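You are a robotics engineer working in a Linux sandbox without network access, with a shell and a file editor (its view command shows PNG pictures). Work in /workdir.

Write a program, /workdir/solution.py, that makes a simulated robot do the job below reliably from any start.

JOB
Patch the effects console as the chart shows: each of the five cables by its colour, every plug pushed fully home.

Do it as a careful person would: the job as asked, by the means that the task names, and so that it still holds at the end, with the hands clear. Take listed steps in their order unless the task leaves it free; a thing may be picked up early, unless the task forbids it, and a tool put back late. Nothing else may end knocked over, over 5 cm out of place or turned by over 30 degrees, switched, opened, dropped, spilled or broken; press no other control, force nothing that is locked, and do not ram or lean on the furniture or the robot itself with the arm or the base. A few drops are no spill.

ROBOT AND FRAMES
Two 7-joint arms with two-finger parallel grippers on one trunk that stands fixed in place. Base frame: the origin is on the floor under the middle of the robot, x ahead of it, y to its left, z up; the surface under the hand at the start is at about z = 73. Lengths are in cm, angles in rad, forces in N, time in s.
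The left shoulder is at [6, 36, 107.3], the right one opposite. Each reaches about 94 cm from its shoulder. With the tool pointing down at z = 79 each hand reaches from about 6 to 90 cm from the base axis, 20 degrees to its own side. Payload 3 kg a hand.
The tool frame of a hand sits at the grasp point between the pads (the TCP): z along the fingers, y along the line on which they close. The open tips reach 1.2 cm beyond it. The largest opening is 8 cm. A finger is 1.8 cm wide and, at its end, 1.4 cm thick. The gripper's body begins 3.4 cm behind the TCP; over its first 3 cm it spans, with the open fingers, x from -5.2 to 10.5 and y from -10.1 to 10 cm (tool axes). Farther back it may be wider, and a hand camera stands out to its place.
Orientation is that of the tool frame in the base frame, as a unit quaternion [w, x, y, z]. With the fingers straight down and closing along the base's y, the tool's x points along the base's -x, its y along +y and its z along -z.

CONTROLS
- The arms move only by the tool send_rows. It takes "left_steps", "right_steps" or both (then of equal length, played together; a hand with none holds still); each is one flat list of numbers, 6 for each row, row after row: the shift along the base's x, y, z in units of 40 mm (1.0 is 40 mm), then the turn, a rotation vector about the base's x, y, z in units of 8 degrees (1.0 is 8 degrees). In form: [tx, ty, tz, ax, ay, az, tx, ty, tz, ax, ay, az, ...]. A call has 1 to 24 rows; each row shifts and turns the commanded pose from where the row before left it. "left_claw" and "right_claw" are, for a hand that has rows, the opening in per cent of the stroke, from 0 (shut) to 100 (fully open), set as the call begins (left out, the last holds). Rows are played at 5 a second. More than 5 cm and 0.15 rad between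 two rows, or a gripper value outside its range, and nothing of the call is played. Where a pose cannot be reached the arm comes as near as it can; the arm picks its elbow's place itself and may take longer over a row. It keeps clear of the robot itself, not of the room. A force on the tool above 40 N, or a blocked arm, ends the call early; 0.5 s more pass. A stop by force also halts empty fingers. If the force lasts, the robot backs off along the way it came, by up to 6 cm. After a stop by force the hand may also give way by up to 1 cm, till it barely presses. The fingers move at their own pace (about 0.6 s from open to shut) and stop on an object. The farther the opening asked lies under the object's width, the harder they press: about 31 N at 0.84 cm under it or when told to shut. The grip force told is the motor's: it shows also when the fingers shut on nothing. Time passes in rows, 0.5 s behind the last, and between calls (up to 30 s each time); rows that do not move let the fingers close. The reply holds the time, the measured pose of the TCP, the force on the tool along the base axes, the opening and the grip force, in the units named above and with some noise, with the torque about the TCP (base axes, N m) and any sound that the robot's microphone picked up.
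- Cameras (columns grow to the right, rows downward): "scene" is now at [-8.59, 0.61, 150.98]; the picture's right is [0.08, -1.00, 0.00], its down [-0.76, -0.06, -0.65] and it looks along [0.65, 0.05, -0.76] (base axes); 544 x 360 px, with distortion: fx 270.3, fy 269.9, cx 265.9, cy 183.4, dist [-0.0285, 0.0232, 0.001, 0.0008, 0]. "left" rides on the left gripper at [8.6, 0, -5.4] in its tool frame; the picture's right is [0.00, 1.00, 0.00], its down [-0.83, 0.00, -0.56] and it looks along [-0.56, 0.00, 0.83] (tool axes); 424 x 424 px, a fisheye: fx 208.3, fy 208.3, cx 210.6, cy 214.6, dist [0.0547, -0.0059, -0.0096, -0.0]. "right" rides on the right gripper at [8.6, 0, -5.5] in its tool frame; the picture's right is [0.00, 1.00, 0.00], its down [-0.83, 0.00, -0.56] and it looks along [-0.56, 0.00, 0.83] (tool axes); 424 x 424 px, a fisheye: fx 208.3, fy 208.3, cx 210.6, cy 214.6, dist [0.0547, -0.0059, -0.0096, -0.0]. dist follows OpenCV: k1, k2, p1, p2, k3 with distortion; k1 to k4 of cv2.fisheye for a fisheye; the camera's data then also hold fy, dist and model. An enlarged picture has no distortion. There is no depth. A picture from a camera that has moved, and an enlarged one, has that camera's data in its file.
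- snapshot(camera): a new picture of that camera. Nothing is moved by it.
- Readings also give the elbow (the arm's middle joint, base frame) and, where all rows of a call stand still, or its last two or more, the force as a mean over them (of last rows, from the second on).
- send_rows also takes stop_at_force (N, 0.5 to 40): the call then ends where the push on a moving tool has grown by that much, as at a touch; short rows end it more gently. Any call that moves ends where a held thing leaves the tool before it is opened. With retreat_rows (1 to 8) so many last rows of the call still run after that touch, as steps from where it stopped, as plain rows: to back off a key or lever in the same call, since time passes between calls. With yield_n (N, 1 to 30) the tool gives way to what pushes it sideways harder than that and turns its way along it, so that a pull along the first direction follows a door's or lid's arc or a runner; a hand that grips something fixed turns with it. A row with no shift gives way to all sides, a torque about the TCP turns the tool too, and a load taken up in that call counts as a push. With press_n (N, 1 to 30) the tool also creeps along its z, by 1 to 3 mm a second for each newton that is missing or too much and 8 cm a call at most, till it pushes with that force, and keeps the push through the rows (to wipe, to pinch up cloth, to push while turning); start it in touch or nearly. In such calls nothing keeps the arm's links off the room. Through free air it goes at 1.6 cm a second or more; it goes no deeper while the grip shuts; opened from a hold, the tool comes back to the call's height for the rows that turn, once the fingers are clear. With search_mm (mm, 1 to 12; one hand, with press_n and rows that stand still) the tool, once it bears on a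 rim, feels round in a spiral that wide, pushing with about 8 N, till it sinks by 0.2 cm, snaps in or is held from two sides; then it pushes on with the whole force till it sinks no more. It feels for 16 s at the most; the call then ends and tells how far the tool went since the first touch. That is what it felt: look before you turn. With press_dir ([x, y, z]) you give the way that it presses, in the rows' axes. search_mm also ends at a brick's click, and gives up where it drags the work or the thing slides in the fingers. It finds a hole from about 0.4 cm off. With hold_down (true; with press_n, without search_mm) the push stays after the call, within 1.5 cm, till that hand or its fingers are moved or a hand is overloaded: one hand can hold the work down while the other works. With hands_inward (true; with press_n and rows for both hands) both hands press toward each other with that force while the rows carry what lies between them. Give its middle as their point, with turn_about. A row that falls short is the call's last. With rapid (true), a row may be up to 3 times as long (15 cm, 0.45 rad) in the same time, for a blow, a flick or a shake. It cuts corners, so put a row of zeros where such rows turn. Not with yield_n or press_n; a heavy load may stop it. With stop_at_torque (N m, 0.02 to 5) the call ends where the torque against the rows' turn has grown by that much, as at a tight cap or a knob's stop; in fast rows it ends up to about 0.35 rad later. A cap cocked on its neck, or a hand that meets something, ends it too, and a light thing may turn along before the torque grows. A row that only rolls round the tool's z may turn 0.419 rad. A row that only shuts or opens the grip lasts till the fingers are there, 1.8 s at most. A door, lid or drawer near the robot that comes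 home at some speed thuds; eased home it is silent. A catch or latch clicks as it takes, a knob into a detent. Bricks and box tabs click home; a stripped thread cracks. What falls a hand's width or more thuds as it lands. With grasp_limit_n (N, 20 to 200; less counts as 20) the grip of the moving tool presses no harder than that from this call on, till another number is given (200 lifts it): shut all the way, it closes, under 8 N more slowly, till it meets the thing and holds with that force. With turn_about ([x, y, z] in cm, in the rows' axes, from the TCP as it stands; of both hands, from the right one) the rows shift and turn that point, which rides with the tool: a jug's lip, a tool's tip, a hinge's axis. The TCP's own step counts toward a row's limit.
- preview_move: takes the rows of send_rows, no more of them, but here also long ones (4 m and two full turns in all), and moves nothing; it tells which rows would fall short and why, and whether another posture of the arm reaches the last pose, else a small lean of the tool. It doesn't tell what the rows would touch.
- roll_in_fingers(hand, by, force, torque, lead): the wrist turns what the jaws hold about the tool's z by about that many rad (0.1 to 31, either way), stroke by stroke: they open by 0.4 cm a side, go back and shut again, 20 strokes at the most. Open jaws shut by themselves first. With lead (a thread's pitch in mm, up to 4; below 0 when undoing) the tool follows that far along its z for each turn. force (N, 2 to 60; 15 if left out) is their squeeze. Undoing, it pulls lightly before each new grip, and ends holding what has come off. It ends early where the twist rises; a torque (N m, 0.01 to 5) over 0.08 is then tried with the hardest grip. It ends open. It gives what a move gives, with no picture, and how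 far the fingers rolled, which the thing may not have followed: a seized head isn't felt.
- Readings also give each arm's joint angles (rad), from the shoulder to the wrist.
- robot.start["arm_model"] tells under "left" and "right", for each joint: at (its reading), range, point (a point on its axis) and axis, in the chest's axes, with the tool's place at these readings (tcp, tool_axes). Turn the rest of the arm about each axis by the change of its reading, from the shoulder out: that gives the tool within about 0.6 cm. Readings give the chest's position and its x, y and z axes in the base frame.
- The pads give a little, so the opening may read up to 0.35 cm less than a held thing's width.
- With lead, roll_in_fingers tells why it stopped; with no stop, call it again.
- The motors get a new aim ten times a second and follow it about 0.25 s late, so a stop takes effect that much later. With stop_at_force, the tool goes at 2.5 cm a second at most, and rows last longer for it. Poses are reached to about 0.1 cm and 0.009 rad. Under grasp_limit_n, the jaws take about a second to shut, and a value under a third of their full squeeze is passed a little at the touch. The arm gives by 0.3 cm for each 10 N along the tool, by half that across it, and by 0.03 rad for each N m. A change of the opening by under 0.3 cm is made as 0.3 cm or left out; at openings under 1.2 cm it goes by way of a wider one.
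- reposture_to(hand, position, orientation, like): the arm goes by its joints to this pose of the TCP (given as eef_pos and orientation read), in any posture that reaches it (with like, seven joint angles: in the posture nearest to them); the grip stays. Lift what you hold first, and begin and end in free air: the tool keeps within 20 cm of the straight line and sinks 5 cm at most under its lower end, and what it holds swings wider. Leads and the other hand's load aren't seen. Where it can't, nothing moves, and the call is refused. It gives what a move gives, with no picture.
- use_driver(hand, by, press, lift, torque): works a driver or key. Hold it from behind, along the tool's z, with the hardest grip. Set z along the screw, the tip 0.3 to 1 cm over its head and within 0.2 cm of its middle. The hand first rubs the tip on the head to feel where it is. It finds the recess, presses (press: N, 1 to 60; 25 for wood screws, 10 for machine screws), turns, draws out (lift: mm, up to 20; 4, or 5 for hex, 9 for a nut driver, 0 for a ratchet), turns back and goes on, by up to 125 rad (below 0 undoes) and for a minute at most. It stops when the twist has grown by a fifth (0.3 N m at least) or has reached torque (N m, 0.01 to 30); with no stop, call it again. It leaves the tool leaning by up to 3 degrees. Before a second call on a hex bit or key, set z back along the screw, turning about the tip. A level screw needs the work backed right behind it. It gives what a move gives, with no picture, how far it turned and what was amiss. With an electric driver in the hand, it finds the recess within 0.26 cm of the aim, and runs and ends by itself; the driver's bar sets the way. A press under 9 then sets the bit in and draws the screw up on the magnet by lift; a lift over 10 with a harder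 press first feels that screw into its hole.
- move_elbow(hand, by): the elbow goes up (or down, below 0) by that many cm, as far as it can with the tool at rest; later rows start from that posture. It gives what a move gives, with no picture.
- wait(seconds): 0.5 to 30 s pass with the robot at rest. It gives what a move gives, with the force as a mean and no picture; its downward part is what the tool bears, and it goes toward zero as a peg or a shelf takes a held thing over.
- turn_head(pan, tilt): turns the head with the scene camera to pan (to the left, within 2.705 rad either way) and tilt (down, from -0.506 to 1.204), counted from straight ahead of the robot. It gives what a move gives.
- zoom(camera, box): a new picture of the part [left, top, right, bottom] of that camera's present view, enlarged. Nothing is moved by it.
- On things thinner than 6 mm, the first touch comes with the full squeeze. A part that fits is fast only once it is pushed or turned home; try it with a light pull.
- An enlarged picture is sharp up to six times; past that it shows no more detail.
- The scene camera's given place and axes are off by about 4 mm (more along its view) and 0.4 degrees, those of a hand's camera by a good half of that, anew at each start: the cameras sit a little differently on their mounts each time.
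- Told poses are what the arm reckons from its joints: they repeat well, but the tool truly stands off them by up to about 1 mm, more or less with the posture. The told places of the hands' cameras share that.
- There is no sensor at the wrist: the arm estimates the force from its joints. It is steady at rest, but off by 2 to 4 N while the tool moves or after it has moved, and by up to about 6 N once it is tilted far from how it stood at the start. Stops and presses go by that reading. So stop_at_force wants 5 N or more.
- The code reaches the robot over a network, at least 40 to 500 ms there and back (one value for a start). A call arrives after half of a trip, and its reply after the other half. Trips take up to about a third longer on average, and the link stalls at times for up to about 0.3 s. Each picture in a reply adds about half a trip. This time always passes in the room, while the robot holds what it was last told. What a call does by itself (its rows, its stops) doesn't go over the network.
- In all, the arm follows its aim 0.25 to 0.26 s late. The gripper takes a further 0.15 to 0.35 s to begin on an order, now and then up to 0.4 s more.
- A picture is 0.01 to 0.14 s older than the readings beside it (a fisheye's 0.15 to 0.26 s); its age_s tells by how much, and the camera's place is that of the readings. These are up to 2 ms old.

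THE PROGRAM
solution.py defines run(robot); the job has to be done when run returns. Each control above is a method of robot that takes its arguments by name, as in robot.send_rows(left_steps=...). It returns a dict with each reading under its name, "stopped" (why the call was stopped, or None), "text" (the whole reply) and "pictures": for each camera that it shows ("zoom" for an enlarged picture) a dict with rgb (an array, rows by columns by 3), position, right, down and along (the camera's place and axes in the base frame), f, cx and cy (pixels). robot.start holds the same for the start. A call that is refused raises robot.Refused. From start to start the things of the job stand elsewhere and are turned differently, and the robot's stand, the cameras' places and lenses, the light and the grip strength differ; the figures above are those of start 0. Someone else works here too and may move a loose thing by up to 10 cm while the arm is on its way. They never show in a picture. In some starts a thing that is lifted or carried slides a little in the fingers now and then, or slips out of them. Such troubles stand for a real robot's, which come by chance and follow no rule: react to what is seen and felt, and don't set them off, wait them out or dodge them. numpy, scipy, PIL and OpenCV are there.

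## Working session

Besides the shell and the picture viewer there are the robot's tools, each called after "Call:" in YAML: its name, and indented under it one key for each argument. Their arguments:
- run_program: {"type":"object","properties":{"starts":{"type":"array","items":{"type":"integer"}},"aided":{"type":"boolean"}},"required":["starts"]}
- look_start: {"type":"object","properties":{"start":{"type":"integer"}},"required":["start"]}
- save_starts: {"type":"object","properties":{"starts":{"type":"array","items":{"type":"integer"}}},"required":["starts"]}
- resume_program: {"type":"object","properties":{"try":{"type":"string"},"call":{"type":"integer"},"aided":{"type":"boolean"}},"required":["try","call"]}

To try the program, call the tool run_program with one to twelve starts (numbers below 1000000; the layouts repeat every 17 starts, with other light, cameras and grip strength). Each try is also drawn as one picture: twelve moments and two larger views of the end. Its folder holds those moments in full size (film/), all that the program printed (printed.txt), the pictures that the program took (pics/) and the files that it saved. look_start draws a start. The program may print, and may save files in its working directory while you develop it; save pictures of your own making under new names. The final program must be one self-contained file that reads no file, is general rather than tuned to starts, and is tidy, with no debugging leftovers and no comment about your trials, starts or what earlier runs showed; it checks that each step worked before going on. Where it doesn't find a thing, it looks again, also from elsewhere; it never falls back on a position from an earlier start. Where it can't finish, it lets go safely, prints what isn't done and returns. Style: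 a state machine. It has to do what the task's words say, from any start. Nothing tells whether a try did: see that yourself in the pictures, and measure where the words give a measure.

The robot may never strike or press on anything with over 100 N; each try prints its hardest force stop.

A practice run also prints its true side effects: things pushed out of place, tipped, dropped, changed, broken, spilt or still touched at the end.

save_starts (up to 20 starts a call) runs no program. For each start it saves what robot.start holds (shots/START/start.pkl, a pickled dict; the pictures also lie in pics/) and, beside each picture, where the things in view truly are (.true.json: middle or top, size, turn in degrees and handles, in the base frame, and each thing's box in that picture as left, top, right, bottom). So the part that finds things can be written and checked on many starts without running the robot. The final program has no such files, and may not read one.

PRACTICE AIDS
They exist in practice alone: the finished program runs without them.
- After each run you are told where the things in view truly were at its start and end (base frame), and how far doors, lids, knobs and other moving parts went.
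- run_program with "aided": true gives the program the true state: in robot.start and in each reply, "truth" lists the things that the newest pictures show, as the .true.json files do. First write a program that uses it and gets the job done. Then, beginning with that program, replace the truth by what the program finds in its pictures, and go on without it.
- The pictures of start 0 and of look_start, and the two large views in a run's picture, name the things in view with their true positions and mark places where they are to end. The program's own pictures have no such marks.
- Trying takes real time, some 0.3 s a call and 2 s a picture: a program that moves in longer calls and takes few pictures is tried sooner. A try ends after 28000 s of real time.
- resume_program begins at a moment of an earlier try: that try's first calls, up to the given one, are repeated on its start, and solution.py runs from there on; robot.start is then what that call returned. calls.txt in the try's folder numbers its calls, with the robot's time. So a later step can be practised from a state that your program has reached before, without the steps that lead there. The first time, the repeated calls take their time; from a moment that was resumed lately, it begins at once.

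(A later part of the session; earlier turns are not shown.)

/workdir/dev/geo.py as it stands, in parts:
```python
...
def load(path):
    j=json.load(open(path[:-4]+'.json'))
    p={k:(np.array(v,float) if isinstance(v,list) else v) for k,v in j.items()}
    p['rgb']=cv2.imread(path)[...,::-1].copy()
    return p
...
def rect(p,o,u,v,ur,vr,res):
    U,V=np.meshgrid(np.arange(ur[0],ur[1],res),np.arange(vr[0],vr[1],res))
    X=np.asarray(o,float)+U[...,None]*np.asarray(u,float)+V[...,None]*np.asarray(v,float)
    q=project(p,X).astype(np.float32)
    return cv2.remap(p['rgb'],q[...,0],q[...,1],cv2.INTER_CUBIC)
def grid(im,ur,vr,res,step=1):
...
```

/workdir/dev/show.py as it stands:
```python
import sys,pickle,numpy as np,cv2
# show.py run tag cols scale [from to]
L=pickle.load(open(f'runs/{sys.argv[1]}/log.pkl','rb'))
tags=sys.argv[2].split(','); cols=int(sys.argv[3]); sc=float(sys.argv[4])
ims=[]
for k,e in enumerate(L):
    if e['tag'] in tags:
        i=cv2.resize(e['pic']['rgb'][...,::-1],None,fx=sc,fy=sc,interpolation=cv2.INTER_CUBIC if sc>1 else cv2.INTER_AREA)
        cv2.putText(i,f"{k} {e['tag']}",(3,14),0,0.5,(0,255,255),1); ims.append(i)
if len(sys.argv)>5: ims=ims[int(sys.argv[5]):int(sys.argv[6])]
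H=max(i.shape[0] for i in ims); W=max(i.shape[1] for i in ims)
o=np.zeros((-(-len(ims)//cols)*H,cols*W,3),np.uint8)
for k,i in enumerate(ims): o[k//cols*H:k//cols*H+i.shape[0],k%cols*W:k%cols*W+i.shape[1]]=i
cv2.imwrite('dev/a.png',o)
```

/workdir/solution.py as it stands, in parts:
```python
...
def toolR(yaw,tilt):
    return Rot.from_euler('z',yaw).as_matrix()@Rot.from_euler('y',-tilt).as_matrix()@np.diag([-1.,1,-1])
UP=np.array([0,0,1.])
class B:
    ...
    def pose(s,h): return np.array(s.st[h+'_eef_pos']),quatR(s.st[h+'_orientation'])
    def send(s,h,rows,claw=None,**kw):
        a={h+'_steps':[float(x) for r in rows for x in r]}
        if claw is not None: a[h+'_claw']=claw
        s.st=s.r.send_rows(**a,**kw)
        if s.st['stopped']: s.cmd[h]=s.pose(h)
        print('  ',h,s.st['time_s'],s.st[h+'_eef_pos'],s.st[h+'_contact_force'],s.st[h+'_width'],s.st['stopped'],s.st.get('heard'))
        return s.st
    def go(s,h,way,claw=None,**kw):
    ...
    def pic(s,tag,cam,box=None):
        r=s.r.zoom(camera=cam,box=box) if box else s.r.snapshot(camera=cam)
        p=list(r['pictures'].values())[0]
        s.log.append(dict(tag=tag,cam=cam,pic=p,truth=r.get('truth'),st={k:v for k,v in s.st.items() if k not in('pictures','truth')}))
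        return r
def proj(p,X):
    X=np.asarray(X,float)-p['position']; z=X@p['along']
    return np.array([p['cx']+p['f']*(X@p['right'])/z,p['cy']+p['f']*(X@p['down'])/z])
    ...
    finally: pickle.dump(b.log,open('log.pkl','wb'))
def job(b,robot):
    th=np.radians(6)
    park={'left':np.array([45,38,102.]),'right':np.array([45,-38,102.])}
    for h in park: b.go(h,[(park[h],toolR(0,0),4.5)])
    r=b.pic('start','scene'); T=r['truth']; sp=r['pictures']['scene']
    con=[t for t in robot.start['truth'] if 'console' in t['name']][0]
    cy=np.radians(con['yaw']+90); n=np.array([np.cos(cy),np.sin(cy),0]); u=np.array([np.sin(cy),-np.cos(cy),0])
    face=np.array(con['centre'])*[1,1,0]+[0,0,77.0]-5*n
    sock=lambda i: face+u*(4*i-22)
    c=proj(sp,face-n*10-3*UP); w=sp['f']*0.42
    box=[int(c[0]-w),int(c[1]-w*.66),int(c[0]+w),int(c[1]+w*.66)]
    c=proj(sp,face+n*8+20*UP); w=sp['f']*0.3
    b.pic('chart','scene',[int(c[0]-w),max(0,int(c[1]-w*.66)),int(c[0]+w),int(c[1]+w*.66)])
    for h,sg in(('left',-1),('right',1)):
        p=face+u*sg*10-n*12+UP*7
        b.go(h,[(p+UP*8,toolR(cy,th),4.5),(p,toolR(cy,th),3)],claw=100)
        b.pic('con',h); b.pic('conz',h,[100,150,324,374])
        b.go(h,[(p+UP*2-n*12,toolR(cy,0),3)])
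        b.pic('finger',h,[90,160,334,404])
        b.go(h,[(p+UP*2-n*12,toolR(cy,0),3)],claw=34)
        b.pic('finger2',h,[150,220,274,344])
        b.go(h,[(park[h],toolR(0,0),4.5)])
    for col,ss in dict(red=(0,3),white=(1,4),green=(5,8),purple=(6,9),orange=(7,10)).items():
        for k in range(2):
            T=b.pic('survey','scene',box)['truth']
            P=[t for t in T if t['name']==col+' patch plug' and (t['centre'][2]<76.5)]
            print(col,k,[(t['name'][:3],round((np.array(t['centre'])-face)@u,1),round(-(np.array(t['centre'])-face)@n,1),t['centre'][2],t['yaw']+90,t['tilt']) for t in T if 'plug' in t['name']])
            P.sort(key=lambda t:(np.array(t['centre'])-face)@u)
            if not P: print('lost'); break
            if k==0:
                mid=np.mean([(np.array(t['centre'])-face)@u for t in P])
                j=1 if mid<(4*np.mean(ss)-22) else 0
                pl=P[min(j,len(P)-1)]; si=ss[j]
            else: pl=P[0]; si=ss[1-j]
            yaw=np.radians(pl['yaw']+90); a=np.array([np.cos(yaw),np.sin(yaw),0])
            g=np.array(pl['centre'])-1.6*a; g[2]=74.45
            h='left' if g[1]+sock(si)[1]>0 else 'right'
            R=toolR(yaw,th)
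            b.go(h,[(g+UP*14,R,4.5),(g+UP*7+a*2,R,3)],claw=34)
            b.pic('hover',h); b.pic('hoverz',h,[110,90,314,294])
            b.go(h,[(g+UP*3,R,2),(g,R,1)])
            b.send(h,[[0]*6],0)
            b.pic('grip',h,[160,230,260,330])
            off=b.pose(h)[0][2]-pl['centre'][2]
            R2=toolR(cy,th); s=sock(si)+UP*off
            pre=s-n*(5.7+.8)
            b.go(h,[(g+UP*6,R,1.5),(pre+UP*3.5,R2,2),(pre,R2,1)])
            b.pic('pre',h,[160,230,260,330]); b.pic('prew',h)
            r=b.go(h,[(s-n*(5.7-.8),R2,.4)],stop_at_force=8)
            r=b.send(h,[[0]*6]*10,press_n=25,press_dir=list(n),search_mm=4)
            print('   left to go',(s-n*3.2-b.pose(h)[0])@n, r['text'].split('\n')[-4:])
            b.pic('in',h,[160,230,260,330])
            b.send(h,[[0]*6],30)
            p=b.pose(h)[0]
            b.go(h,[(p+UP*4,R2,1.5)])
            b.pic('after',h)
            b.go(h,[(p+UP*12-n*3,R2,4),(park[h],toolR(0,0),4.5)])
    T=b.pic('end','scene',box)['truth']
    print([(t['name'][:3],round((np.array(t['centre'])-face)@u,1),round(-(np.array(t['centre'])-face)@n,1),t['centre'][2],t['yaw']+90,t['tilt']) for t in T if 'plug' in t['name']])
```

View /workdir/dev/b.png

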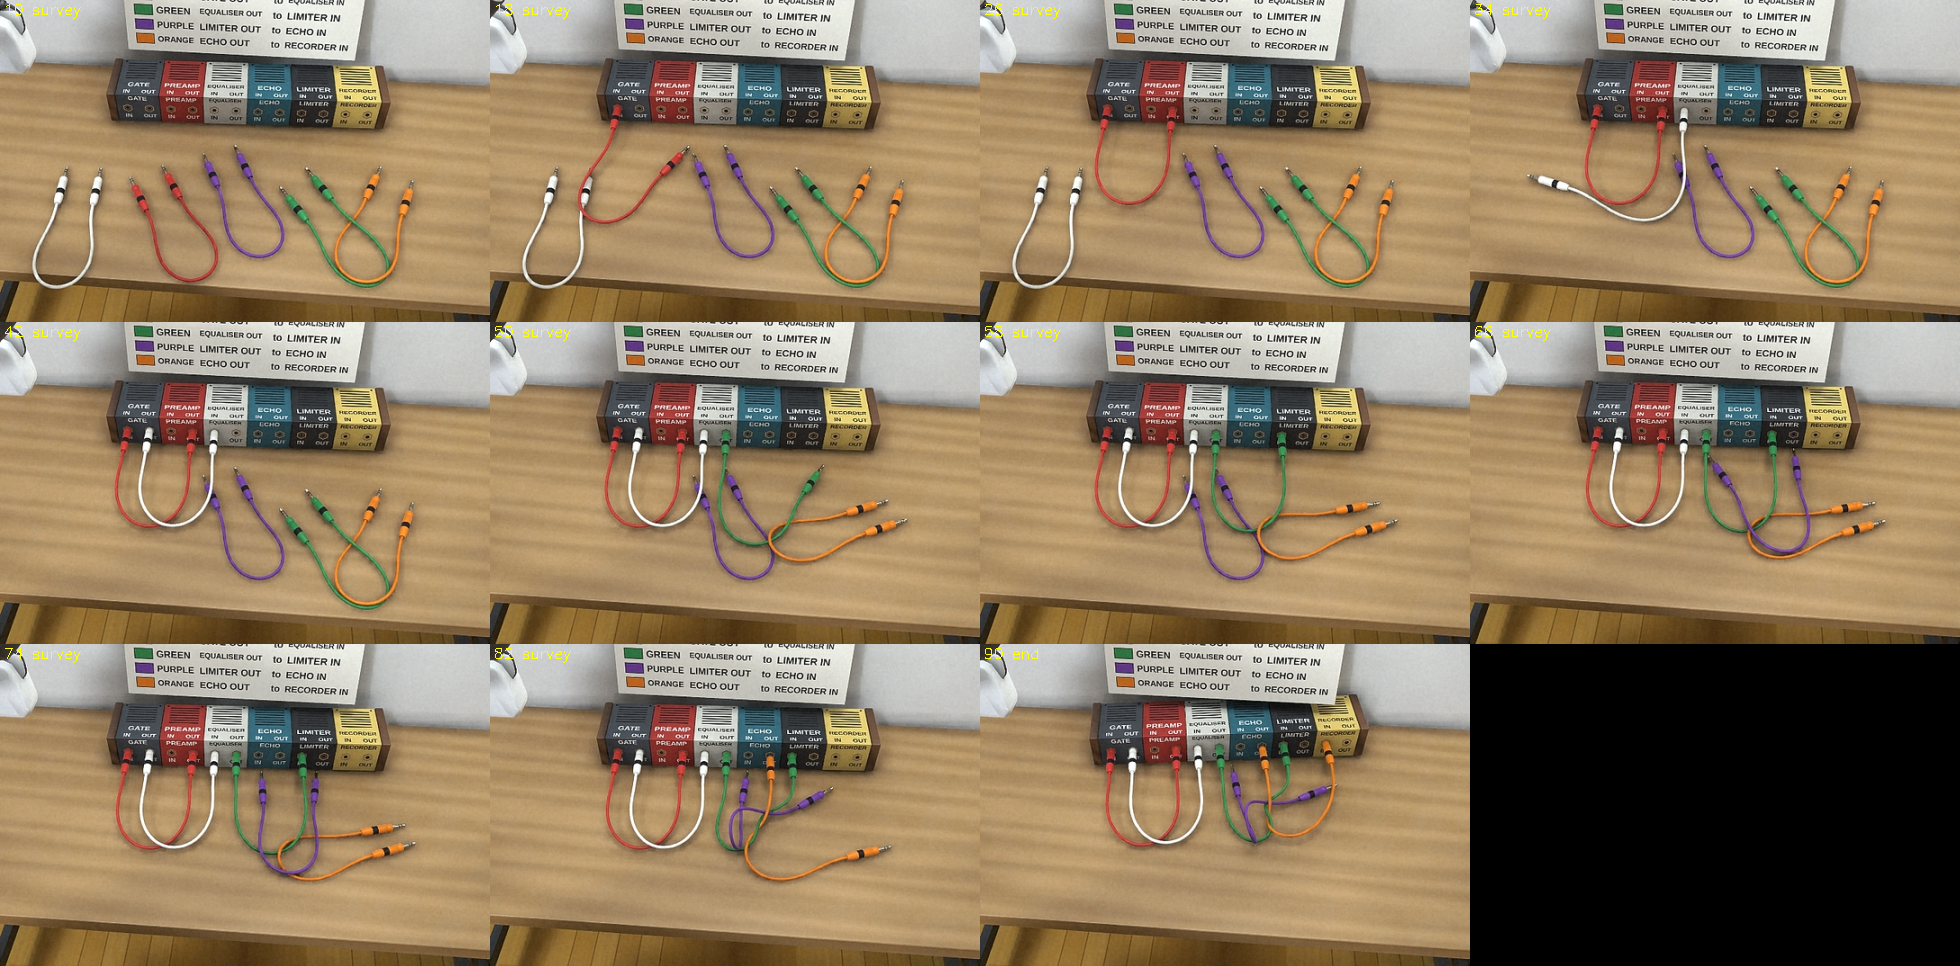

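View /workdir/dev/a.png

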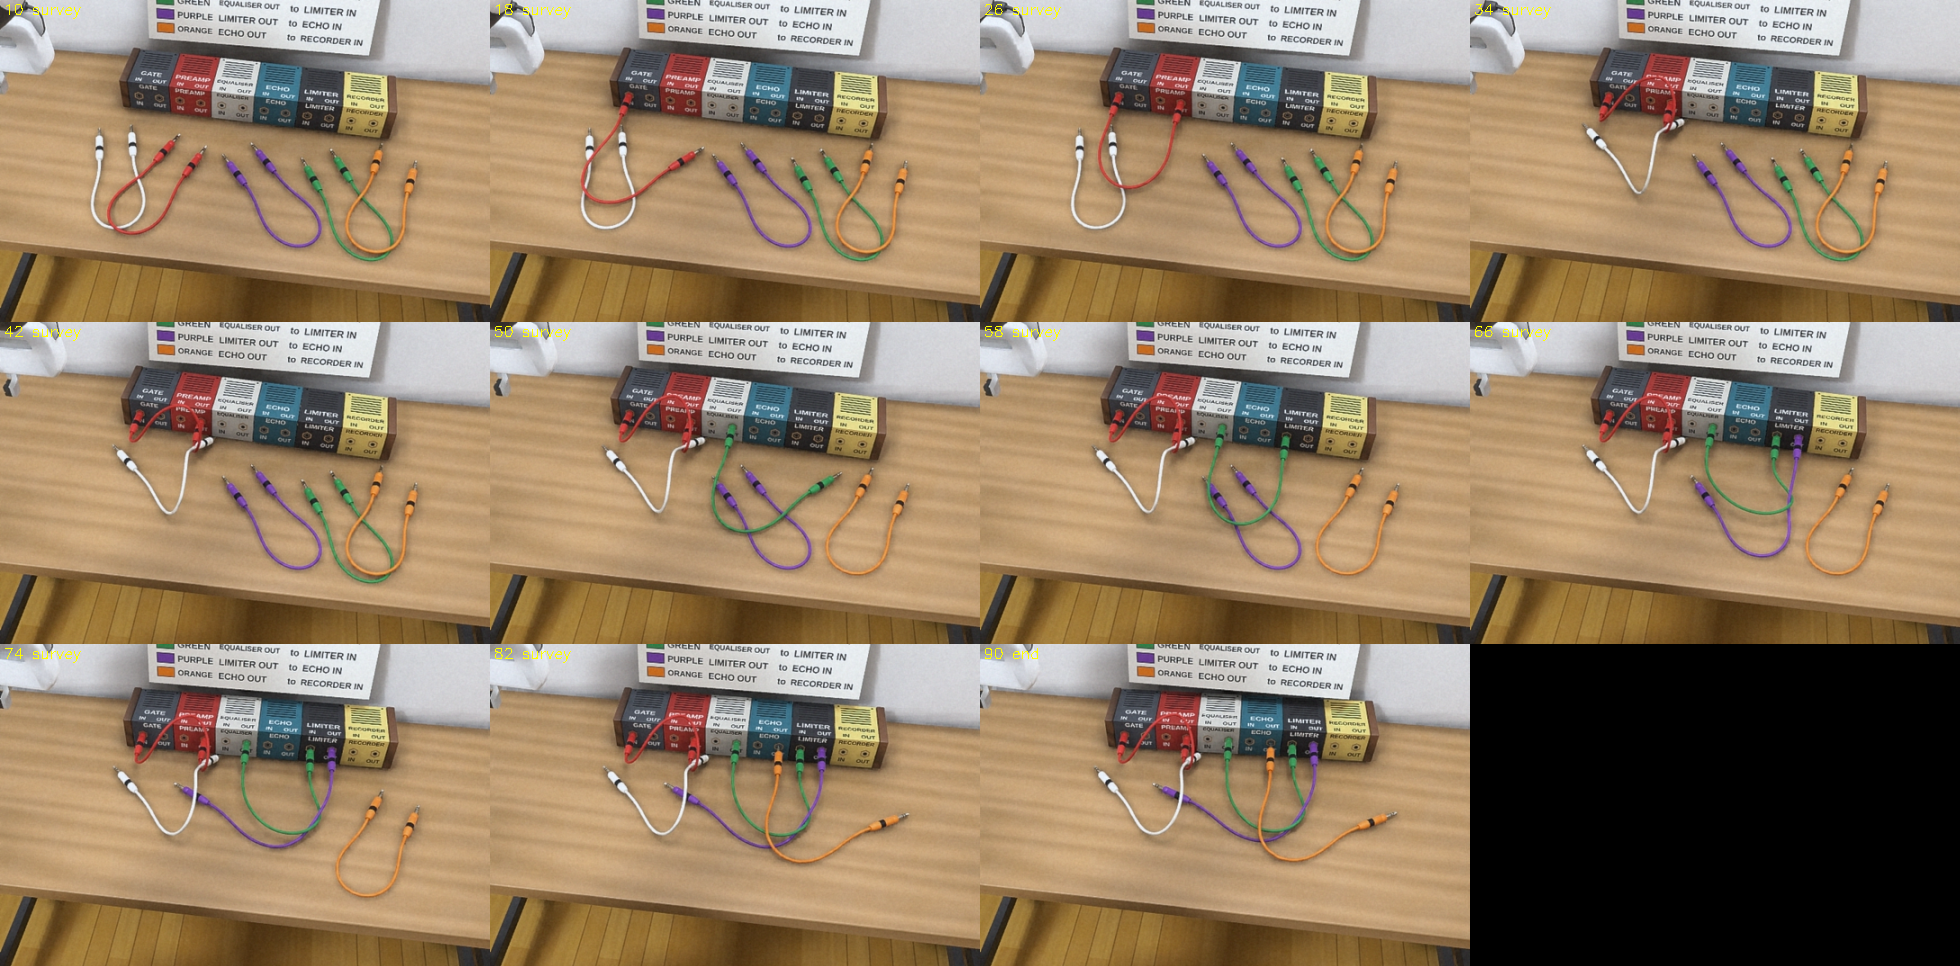

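```bash
cd /workdir; for s in 13 15; do sed 's/np.float64//g' runs/006_start$s/printed.txt | sed "s/\['chest.*//; s/\[\"left j.*//; s/the commanded pose.*//" | cut -c1-125 | tail -n +11 | head -27; done; python3 dev/show.py 006_start15 survey,end 4 0.9 0 8
```

```text
red 0 [('red', (-14.5), (9.2), 73.7, -23.0, 88), ('red', (-8.9), (11.6), 73.7, -20.0, 90), ('whi', (-27.2), (10.3), 73.7, 15.
   left 24.8 [63.59, 18.64, 81.46] [2.2, -0.9, 1.3] 2.75 None None
   left 27.1 [61.71, 19.52, 74.5] [-1.7, -0.8, -1.4] 2.75 None None
   left 28.3 [61.7, 19.52, 74.49] [-1.6, -0.7, -1.6] 1.3 None None
   left 32.0 [66.16, 26.26, 77.77] [0.9, -3.1, -1.8] 1.3 None None
   left 33.9 [67.72, 26.2, 77.78] [-2.2, -1.0, -0.3] 1.3 None None
   left 38.3 [69.97, 26.2, 77.69] [0.0, 0.0, -1.7] 1.3 stopped in row 10 (left hand): it sank and bears again, or is held fro
   left to go -0.5959018749938183 
   left 39.8 [69.93, 26.18, 77.63] [0.4, -1.5, -1.5] 2.38 None None
   left 41.1 [69.9, 26.14, 81.62] [-1.4, -2.7, -1.0] 2.38 None None
   left 44.0 [45.01, 37.93, 101.91] [1.5, 0.6, -1.9] 2.38 None None
red 1 [('red', (-22.0), (1.2), 77.0, -2.0, 90), ('red', (-8.7), (10.9), 73.7, -41.0, 90), ('whi', (-27.2), (10.3), 73.7, 15.0
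   left 46.9 [61.49, 12.82, 81.43] [-0.5, -1.8, 0.5] 2.69 None None
   left 49.2 [59.92, 14.15, 74.41] [1.0, -0.8, -0.2] 2.69 None None
   left 50.4 [59.91, 14.16, 74.41] [1.3, -0.8, -0.3] 1.3 None None
   left 53.9 [65.63, 14.28, 77.61] [-0.3, -1.2, 1.4] 1.3 None None
   left 55.9 [67.19, 14.23, 77.67] [0.4, 0.0, 0.2] 1.28 None None
   left 60.6 [69.28, 14.22, 77.73] [-1.4, 0.6, 0.3] 1.28 stopped in row 10 (left hand): it sank and bears again, or is held f
   left to go -0.32441817484660274 
   left 61.9 [69.29, 14.22, 77.73] [-0.2, -0.1, 0.2] 2.38 None None
   left 63.2 [69.27, 14.27, 81.64] [-0.5, -1.3, -1.5] 2.38 None None
   left 66.2 [44.98, 37.91, 101.91] [-0.6, -2.5, -0.1] 2.38 None None
white 0 [('red', (-22.0), (1.2), 77.0, -2.0, 90), ('red', (-10.0), (1.4), 77.0, -3.0, 90), ('whi', (-27.2), (10.3), 73.7, 15.
   left 68.9 [64.56, 25.96, 81.37] [0.6, -0.7, -1.5] 2.69 None None
   left 71.2 [62.56, 25.34, 74.33] [0.8, -0.7, 0.9] 2.69 None None
   left 72.6 [62.57, 25.35, 74.36] [0.7, -0.8, 1.0] 1.3 None None
   left 76.7 [65.55, 10.25, 77.61] [0.8, -0.9, -0.7] 1.3 None None
red 0 [('red', (-11.3), (9.7), 73.7, -19.0, 90), ('red', (-5.8), (11.9), 73.7, -19.0, 90), ('whi', (-27.4), (6.7), 73.7, -17.
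   left 27.0 [68.15, 22.49, 81.47] [-1.0, -3.1, 0.5] 2.76 None None
   left 29.6 [66.25, 23.21, 74.4] [-2.9, -2.5, 2.7] 2.76 None None
   left 30.7 [66.25, 23.21, 74.4] [-2.9, -2.8, 2.1] 1.29 None None
   left 34.5 [70.68, 33.41, 77.61] [-2.3, -1.9, 2.2] 1.29 None None
   left 36.7 [72.24, 33.5, 77.62] [-4.0, -3.1, 1.5] 1.29 None None
   left 42.0 [74.08, 33.61, 77.71] [-2.6, -1.8, 1.9] 1.27 stopped in row 10 (left hand): it sank and bears again, or is held 
   left to go -0.14304097910286412 
   left 43.6 [74.08, 33.61, 77.71] [-1.6, -1.8, 1.6] 2.37 None None
   left 44.9 [74.14, 33.58, 81.61] [-0.1, -2.7, 1.2] 2.37 None None
   left 47.9 [45.04, 38.01, 101.94] [-1.6, -1.9, 0.8] 2.37 None None
red 1 [('red', (-22.0), (1.5), 77.0, 2.0, 90), ('red', (-6.0), (11.5), 73.7, -46.0, 90), ('whi', (-27.4), (6.7), 73.7, -17.0,
   left 51.0 [66.47, 16.99, 81.51] [0.0, -2.3, 0.5] 2.67 None None
   left 53.5 [65.11, 18.48, 74.45] [0.0, -2.8, -0.9] 2.67 None None
   left 54.8 [65.11, 18.48, 74.45] [0.2, -2.7, -0.8] 1.29 None None
   left 58.6 [71.04, 21.53, 77.71] [-1.5, -4.2, 1.8] 1.29 None None
   left 60.8 [72.64, 21.58, 77.7] [-2.9, -4.0, 1.4] 1.29 None None
   left 67.0 [74.56, 21.64, 77.72] [-0.7, -1.6, 0.9] 1.29 stopped in row 10 (left hand): it sank and bears again, or is held 
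   left to go -0.2050016005431009 
   left 68.6 [74.56, 21.64, 77.71] [-1.1, -1.5, 1.9] 2.37 None None
   left 70.0 [74.61, 21.6, 81.69] [0.5, -3.2, 0.3] 2.37 None None
   left 73.2 [44.98, 37.95, 101.95] [-0.1, -3.4, -1.6] 2.37 None None
white 0 [('red', (-22.0), (1.5), 77.0, 2.0, 90), ('red', (-10.0), (1.5), 77.0, 2.0, 90), ('whi', (-27.4), (6.7), 73.7, -17.0,
   left 76.1 [68.76, 32.95, 81.47] [-1.1, -1.6, 3.4] 2.69 None None
   left 78.6 [66.87, 33.56, 74.5] [-1.1, -4.8, 1.8] 2.69 None None
   left 80.0 [66.86, 33.58, 74.52] [-1.1, -4.9, 1.5] 1.27 None None
   left 84.6 [71.2, 17.48, 77.91] [-1.3, -2.9, 1.7] 1.27 None None
```

View /workdir/dev/a.png

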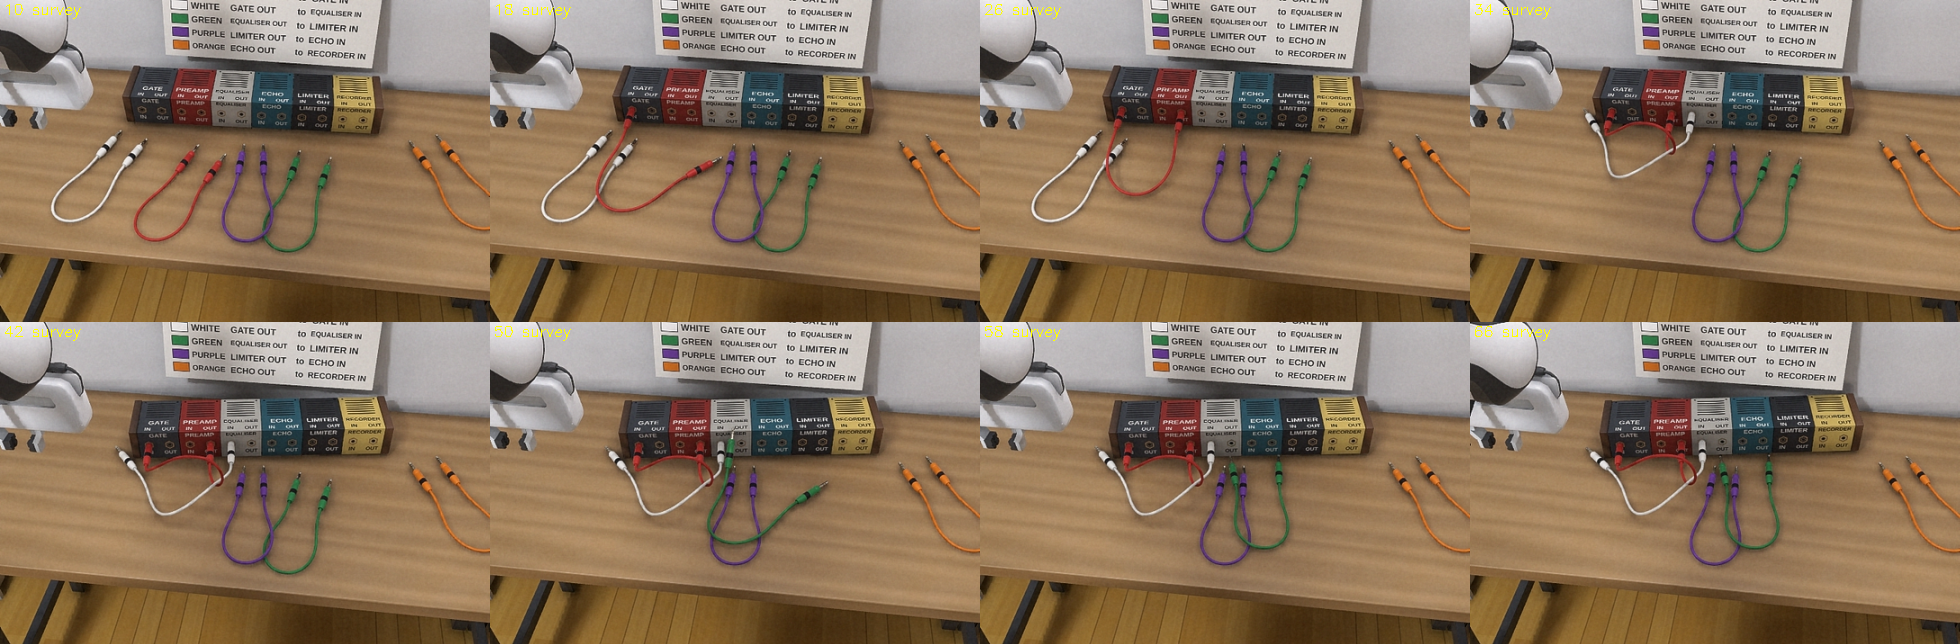

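```bash
cd /workdir; cat > dev/t3.py <<'E'
import sys; sys.path.insert(0,'dev')
from geo import *
import pickle
ims=[]
for s in range(17):
    d=pickle.load(open(f'shots/{s}/start.pkl','rb'))
    T=json.load(open(f'shots/{s}/pics/000_scene.true.json'))['things']
    c=[(t['centre'],t['yaw']+90) for t in T if 'console' in t['name']] or [([82.3,-14.5,0],-2)]
    c,y=c[0]; y=np.radians(y); n=np.array([np.cos(y),np.sin(y),0]); u=np.array([np.sin(y),-np.cos(y),0])
    o=np.array([c[0],c[1],73])-5*n
    ims.append(grid(rect(d['pictures']['scene'],o,u,-n,(-70,70),(-24,44),.3),(-70,70),(-24,44),.3,10))
    P=sorted([(t['name'][0],round((np.array(t['centre'])-o)@u),round(-(np.array(t['centre'])-o)@n)) for t in T if 'plug' in t['name']],key=lambda x:x[1])
    print(s,' '.join(f'{a}{b}/{c}' for a,b,c in P))
ims+=[ims[0]*0]*3
cv2.imwrite('dev/a.png',np.vstack([np.hstack(ims[k*4:k*4+4]) for k in range(5)])[...,::-1])
E
python3 dev/t3.py
```

```text
0 w-31/16 w-25/16 r-18/17 r-13/14 p-6/11 p0/9 g8/18 g13/14 o22/13 o28/16
1 w-34/6 w-28/7 r-20/8 r-14/10 p-7/10 p-2/8 g6/8 g12/8 o30/-4 o36/-5
2 w-31/6 w-25/6 r-19/10 r-13/9 p-3/9 p3/9 g12/9 g18/8 o26/10 o32/9
3 w-40/-3 w-34/-3 r-17/10 r-11/9 p-8/9 p-1/9 g7/9 g13/10 o21/13 o27/15
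4 w-33/14 w-27/12 r-19/12 r-13/12 p-5/9 p1/8 g6/12 g12/13 o27/7 o32/10
5 w-35/-4 w-29/-3 r-16/7 r-10/9 p-4/9 p2/9 g11/9 g16/7 o29/-1 o35/-1
6 w-22/17 w-16/16 r-9/14 r-3/11 p7/13 p13/12 g18/14 g23/11 o34/-4 o39/-1
7 w-30/11 w-25/8 r-17/16 r-11/16 p-6/12 p-1/9 g8/8 g13/7 o21/16 o26/13
8 w-31/8 w-26/11 r-14/18 r-8/17 p-1/8 p4/7 g10/13 g16/11 o28/10 o33/7
9 w-25/10 w-19/11 r-14/13 r-8/14 p-1/10 p3/14 g9/17 g15/18 o24/18 o30/20
10 w-26/11 w-20/14 r-12/8 r-6/7 p-1/15 p5/13 g13/8 g19/8 o30/5 o36/7
11 w-32/4 w-27/7 r-12/17 r-6/19 p-1/17 p5/17 g14/18 g20/18 o33/3 o39/1
12 w-24/10 w-19/13 r-11/14 r-5/14 p2/8 p7/11 g14/13 g20/12 o31/10 o37/9
13 w-27/10 w-21/8 r-15/9 r-9/12 p-2/12 p3/9 g12/11 g17/8 o23/6 o29/9
14 w-29/7 w-23/10 r-16/9 r-10/8 p-5/12 p1/12 g5/17 g11/18 o21/14 o27/17
15 w-27/7 w-22/9 r-11/10 r-6/12 p-1/9 p3/9 g9/10 g15/11 o33/5 o38/3
16 w-36/-5 w-30/-6 r-17/8 r-11/9 p-5/7 p1/9 g8/12 g14/11 o25/9 o31/9
```

View /workdir/dev/a.png

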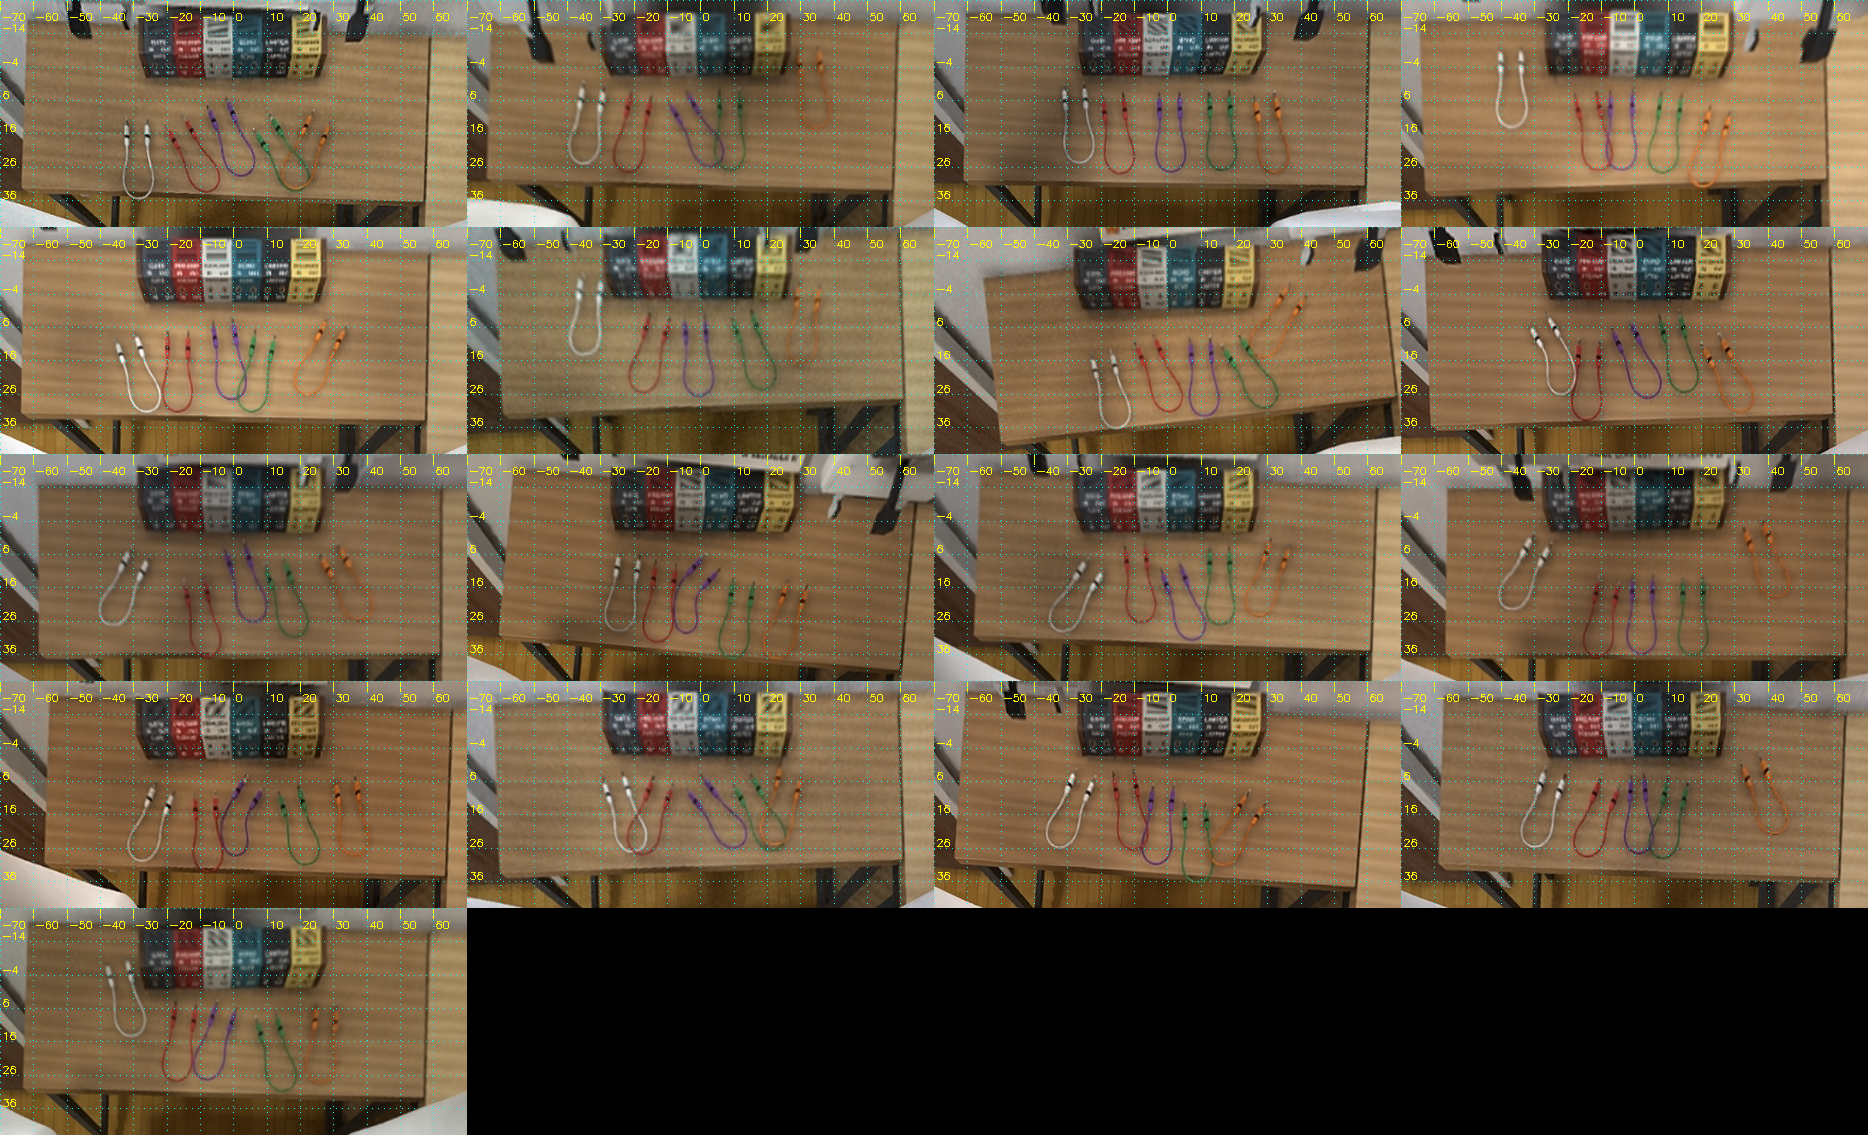

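```bash
cd /workdir; python3 - <<'E'
s=open('solution.py').read()
s=s[:s.index('def job(b,robot):')]
s=s.replace("print('  ',h,s.st['time_s'],","if s.st['stopped']: print('  ',h,s.st['time_s'],")
s=s.replace("s.st['stopped'],s.st.get('heard'))","s.st['stopped'][:70],s.st.get('heard'))")
s+='''
def job(b,robot):
    th=np.radians(6)
    park={'left':np.array([42,46,108.]),'right':np.array([42,-46,108.])}
    for h in park: b.go(h,[(park[h],toolR(0,0),4.5)])
    r=b.pic('start','scene'); sp=r['pictures']['scene']
    con=[t for t in robot.start['truth'] if 'console' in t['name']][0]
    cy=np.radians(con['yaw']+90); n=np.array([np.cos(cy),np.sin(cy),0]); u=np.array([np.sin(cy),-np.cos(cy),0])
    face=np.array(con['centre'])*[1,1,0]+[0,0,77.0]-5*n
    sock=lambda i: face+u*(4*i-22)
    U=lambda t:(np.array(t['centre'])-face)@u
    D=lambda t:-(np.array(t['centre'])-face)@n
    def box(uu):
        c=proj(sp,face-n*12-3*UP+u*uu); w=sp['f']*0.3
        return [int(c[0]-w),int(c[1]-w*.66),int(c[0]+w),int(c[1]+w*.66)]
    c=proj(sp,face+n*8+20*UP); w=sp['f']*0.3
    b.pic('chart','scene',[int(c[0]-w),max(0,int(c[1]-w*.66)),int(c[0]+w),int(c[1]+w*.66)])
    b.pic('console','scene',box(0))
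    for h,sg in(('left',-1),('right',1)):
        p=face+u*sg*10-n*12+UP*7
        b.go(h,[(p+UP*8,toolR(cy,th),4.5),(p,toolR(cy,th),3)],claw=100)
        b.pic('conz',h,[100,150,324,374])
        b.go(h,[(p+UP*2-n*12,toolR(cy,0),3)])
        b.pic('finger',h,[90,160,334,404])
        b.go(h,[(p+UP*2-n*12,toolR(cy,0),3)],claw=34)
        b.pic('finger2',h,[150,220,274,344])
        b.go(h,[(park[h],toolR(0,0),4.5)])
    steps=[('orange',0,'park',32),('green',0,'park',19.5),('purple',0,'in',6),('purple',0,'in',9),('green',0,'in',5),('green',0,'in',8),('orange',0,'in',7),('orange',0,'in',10),('white',-1,'park',-28),('red',0,'in',0),('red',0,'in',3),('white',-1,'in',4),('white',0,'in',1)]
    def look():
        T=[t for t in b.pic('wide','scene')['truth'] if 'plug' in t['name']]
        b.pic('surveyL','scene',box(-22)); b.pic('surveyR','scene',box(22))
        return T
    T=look()
    for col,j,what,arg in steps:
        P=sorted([t for t in T if t['name']==col+' patch plug' and t['centre'][2]<76.5],key=U)
        if not P: print('lost'); continue
        pl=P[j]
        if what=='park' and U(pl)*np.sign(arg)>abs(arg)-1: continue
        yaw=np.radians(pl['yaw']+90); a=np.array([np.cos(yaw),np.sin(yaw),0])
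        g=np.array(pl['centre'])-1.6*a; g[2]=74.45
        tgt=sock(arg) if what=='in' else face+u*arg-n*(np.clip(D(pl),10,17)+1.6)
        h='left' if g[1]+tgt[1]>0 else 'right'
        R=toolR(yaw,th); R2=toolR(cy,th)
        hv=g+a*8+UP*10.5
        b.go(h,[(hv+UP*4,R,4.5),(hv,R,3)],claw=34)
        b.pic('hover',h)
        b.go(h,[(g+UP*8,R,3),(g+UP*3,R,2),(g,R,1)])
        r=b.send(h,[[0]*6],0)
        b.pic('grip',h,[160,230,260,330])
        off=b.pose(h)[0][2]-pl['centre'][2]
        info=f"{col} {what} {arg} {h} off {off:.2f} w {r[h+'_width']} f {r[h+'_finger_force']}"
        if what=='park':
            tgt[2]=74.5
            b.go(h,[(g+UP*3,R,1.5),(tgt+UP*3,R2,1.5),(tgt,R2,1)])
            b.pic('pre',h,[160,230,260,330])
        else:
            s=sock(arg)+UP*off
            pre=s-n*(5.7+.7)
            b.go(h,[(g+UP*6,R,1.5),(pre+UP*3.5,R2,2),(pre,R2,1)])
            b.pic('pre',h,[160,230,260,330]); b.pic('prew',h)
            home=s-n*3.2
            if arg in(6,1):
                b.go(h,[(home-n*2.2,R2,.3)])
                prof=[]
                for x in list(np.arange(-2.0,-.9,.25))+list(np.arange(-.85,1.3 if arg==1 else .5,.1)):
                    p0=b.cmd[h][0]; d=home+n*x-p0; b.cmd[h]=(home+n*x,R2)
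                    r=b.send(h,[list(d/4)+[0,0,0],[0]*6,[0]*6])
                    prof.append(f"{(b.pose(h)[0]-home)@n:.2f}:{-np.array(r[h+'_contact_force'])@n:.0f}"+('*' if r.get('heard') else ''))
                    if r['stopped']: break
                info+='\\n   '+' '.join(prof)
            else:
                r=b.go(h,[(home-n*1.0,R2,.3),(home+n*.4,R2,.12)],stop_at_force=28)
                info+=f" at {(b.pose(h)[0]-home)@n:.2f} F {r[h+'_contact_force']} {r.get('heard')}"
            b.pic('in',h,[160,230,260,330])
            b.go(h,[(b.cmd[h][0]-n*.3,R2,1)])
        b.send(h,[[0]*6],30)
        p=b.pose(h)[0]
        b.go(h,[(p+UP*4,R2,1.5)])
        b.pic('after',h)
        b.go(h,[(p+UP*12-n*3,R2,4),(park[h],toolR(0,0),4.5)])
        b.log.append(dict(tag='move',col=col,pl=pl,what=what,tgt=tgt,cy=cy,face=face,pic=None))
        f=lambda T:' '.join(f"({U(t):.1f},{D(t):.1f},{t['centre'][2]},{t['yaw']+90-np.degrees(cy):.0f})" for t in sorted(T,key=U) if col in t['name'])
        T0=T; T=look()
        print(info); print('     ',f(T0),'->',f(T))
'''
open('solution.py','w').write(s)
E
```

```text
(no output)
```

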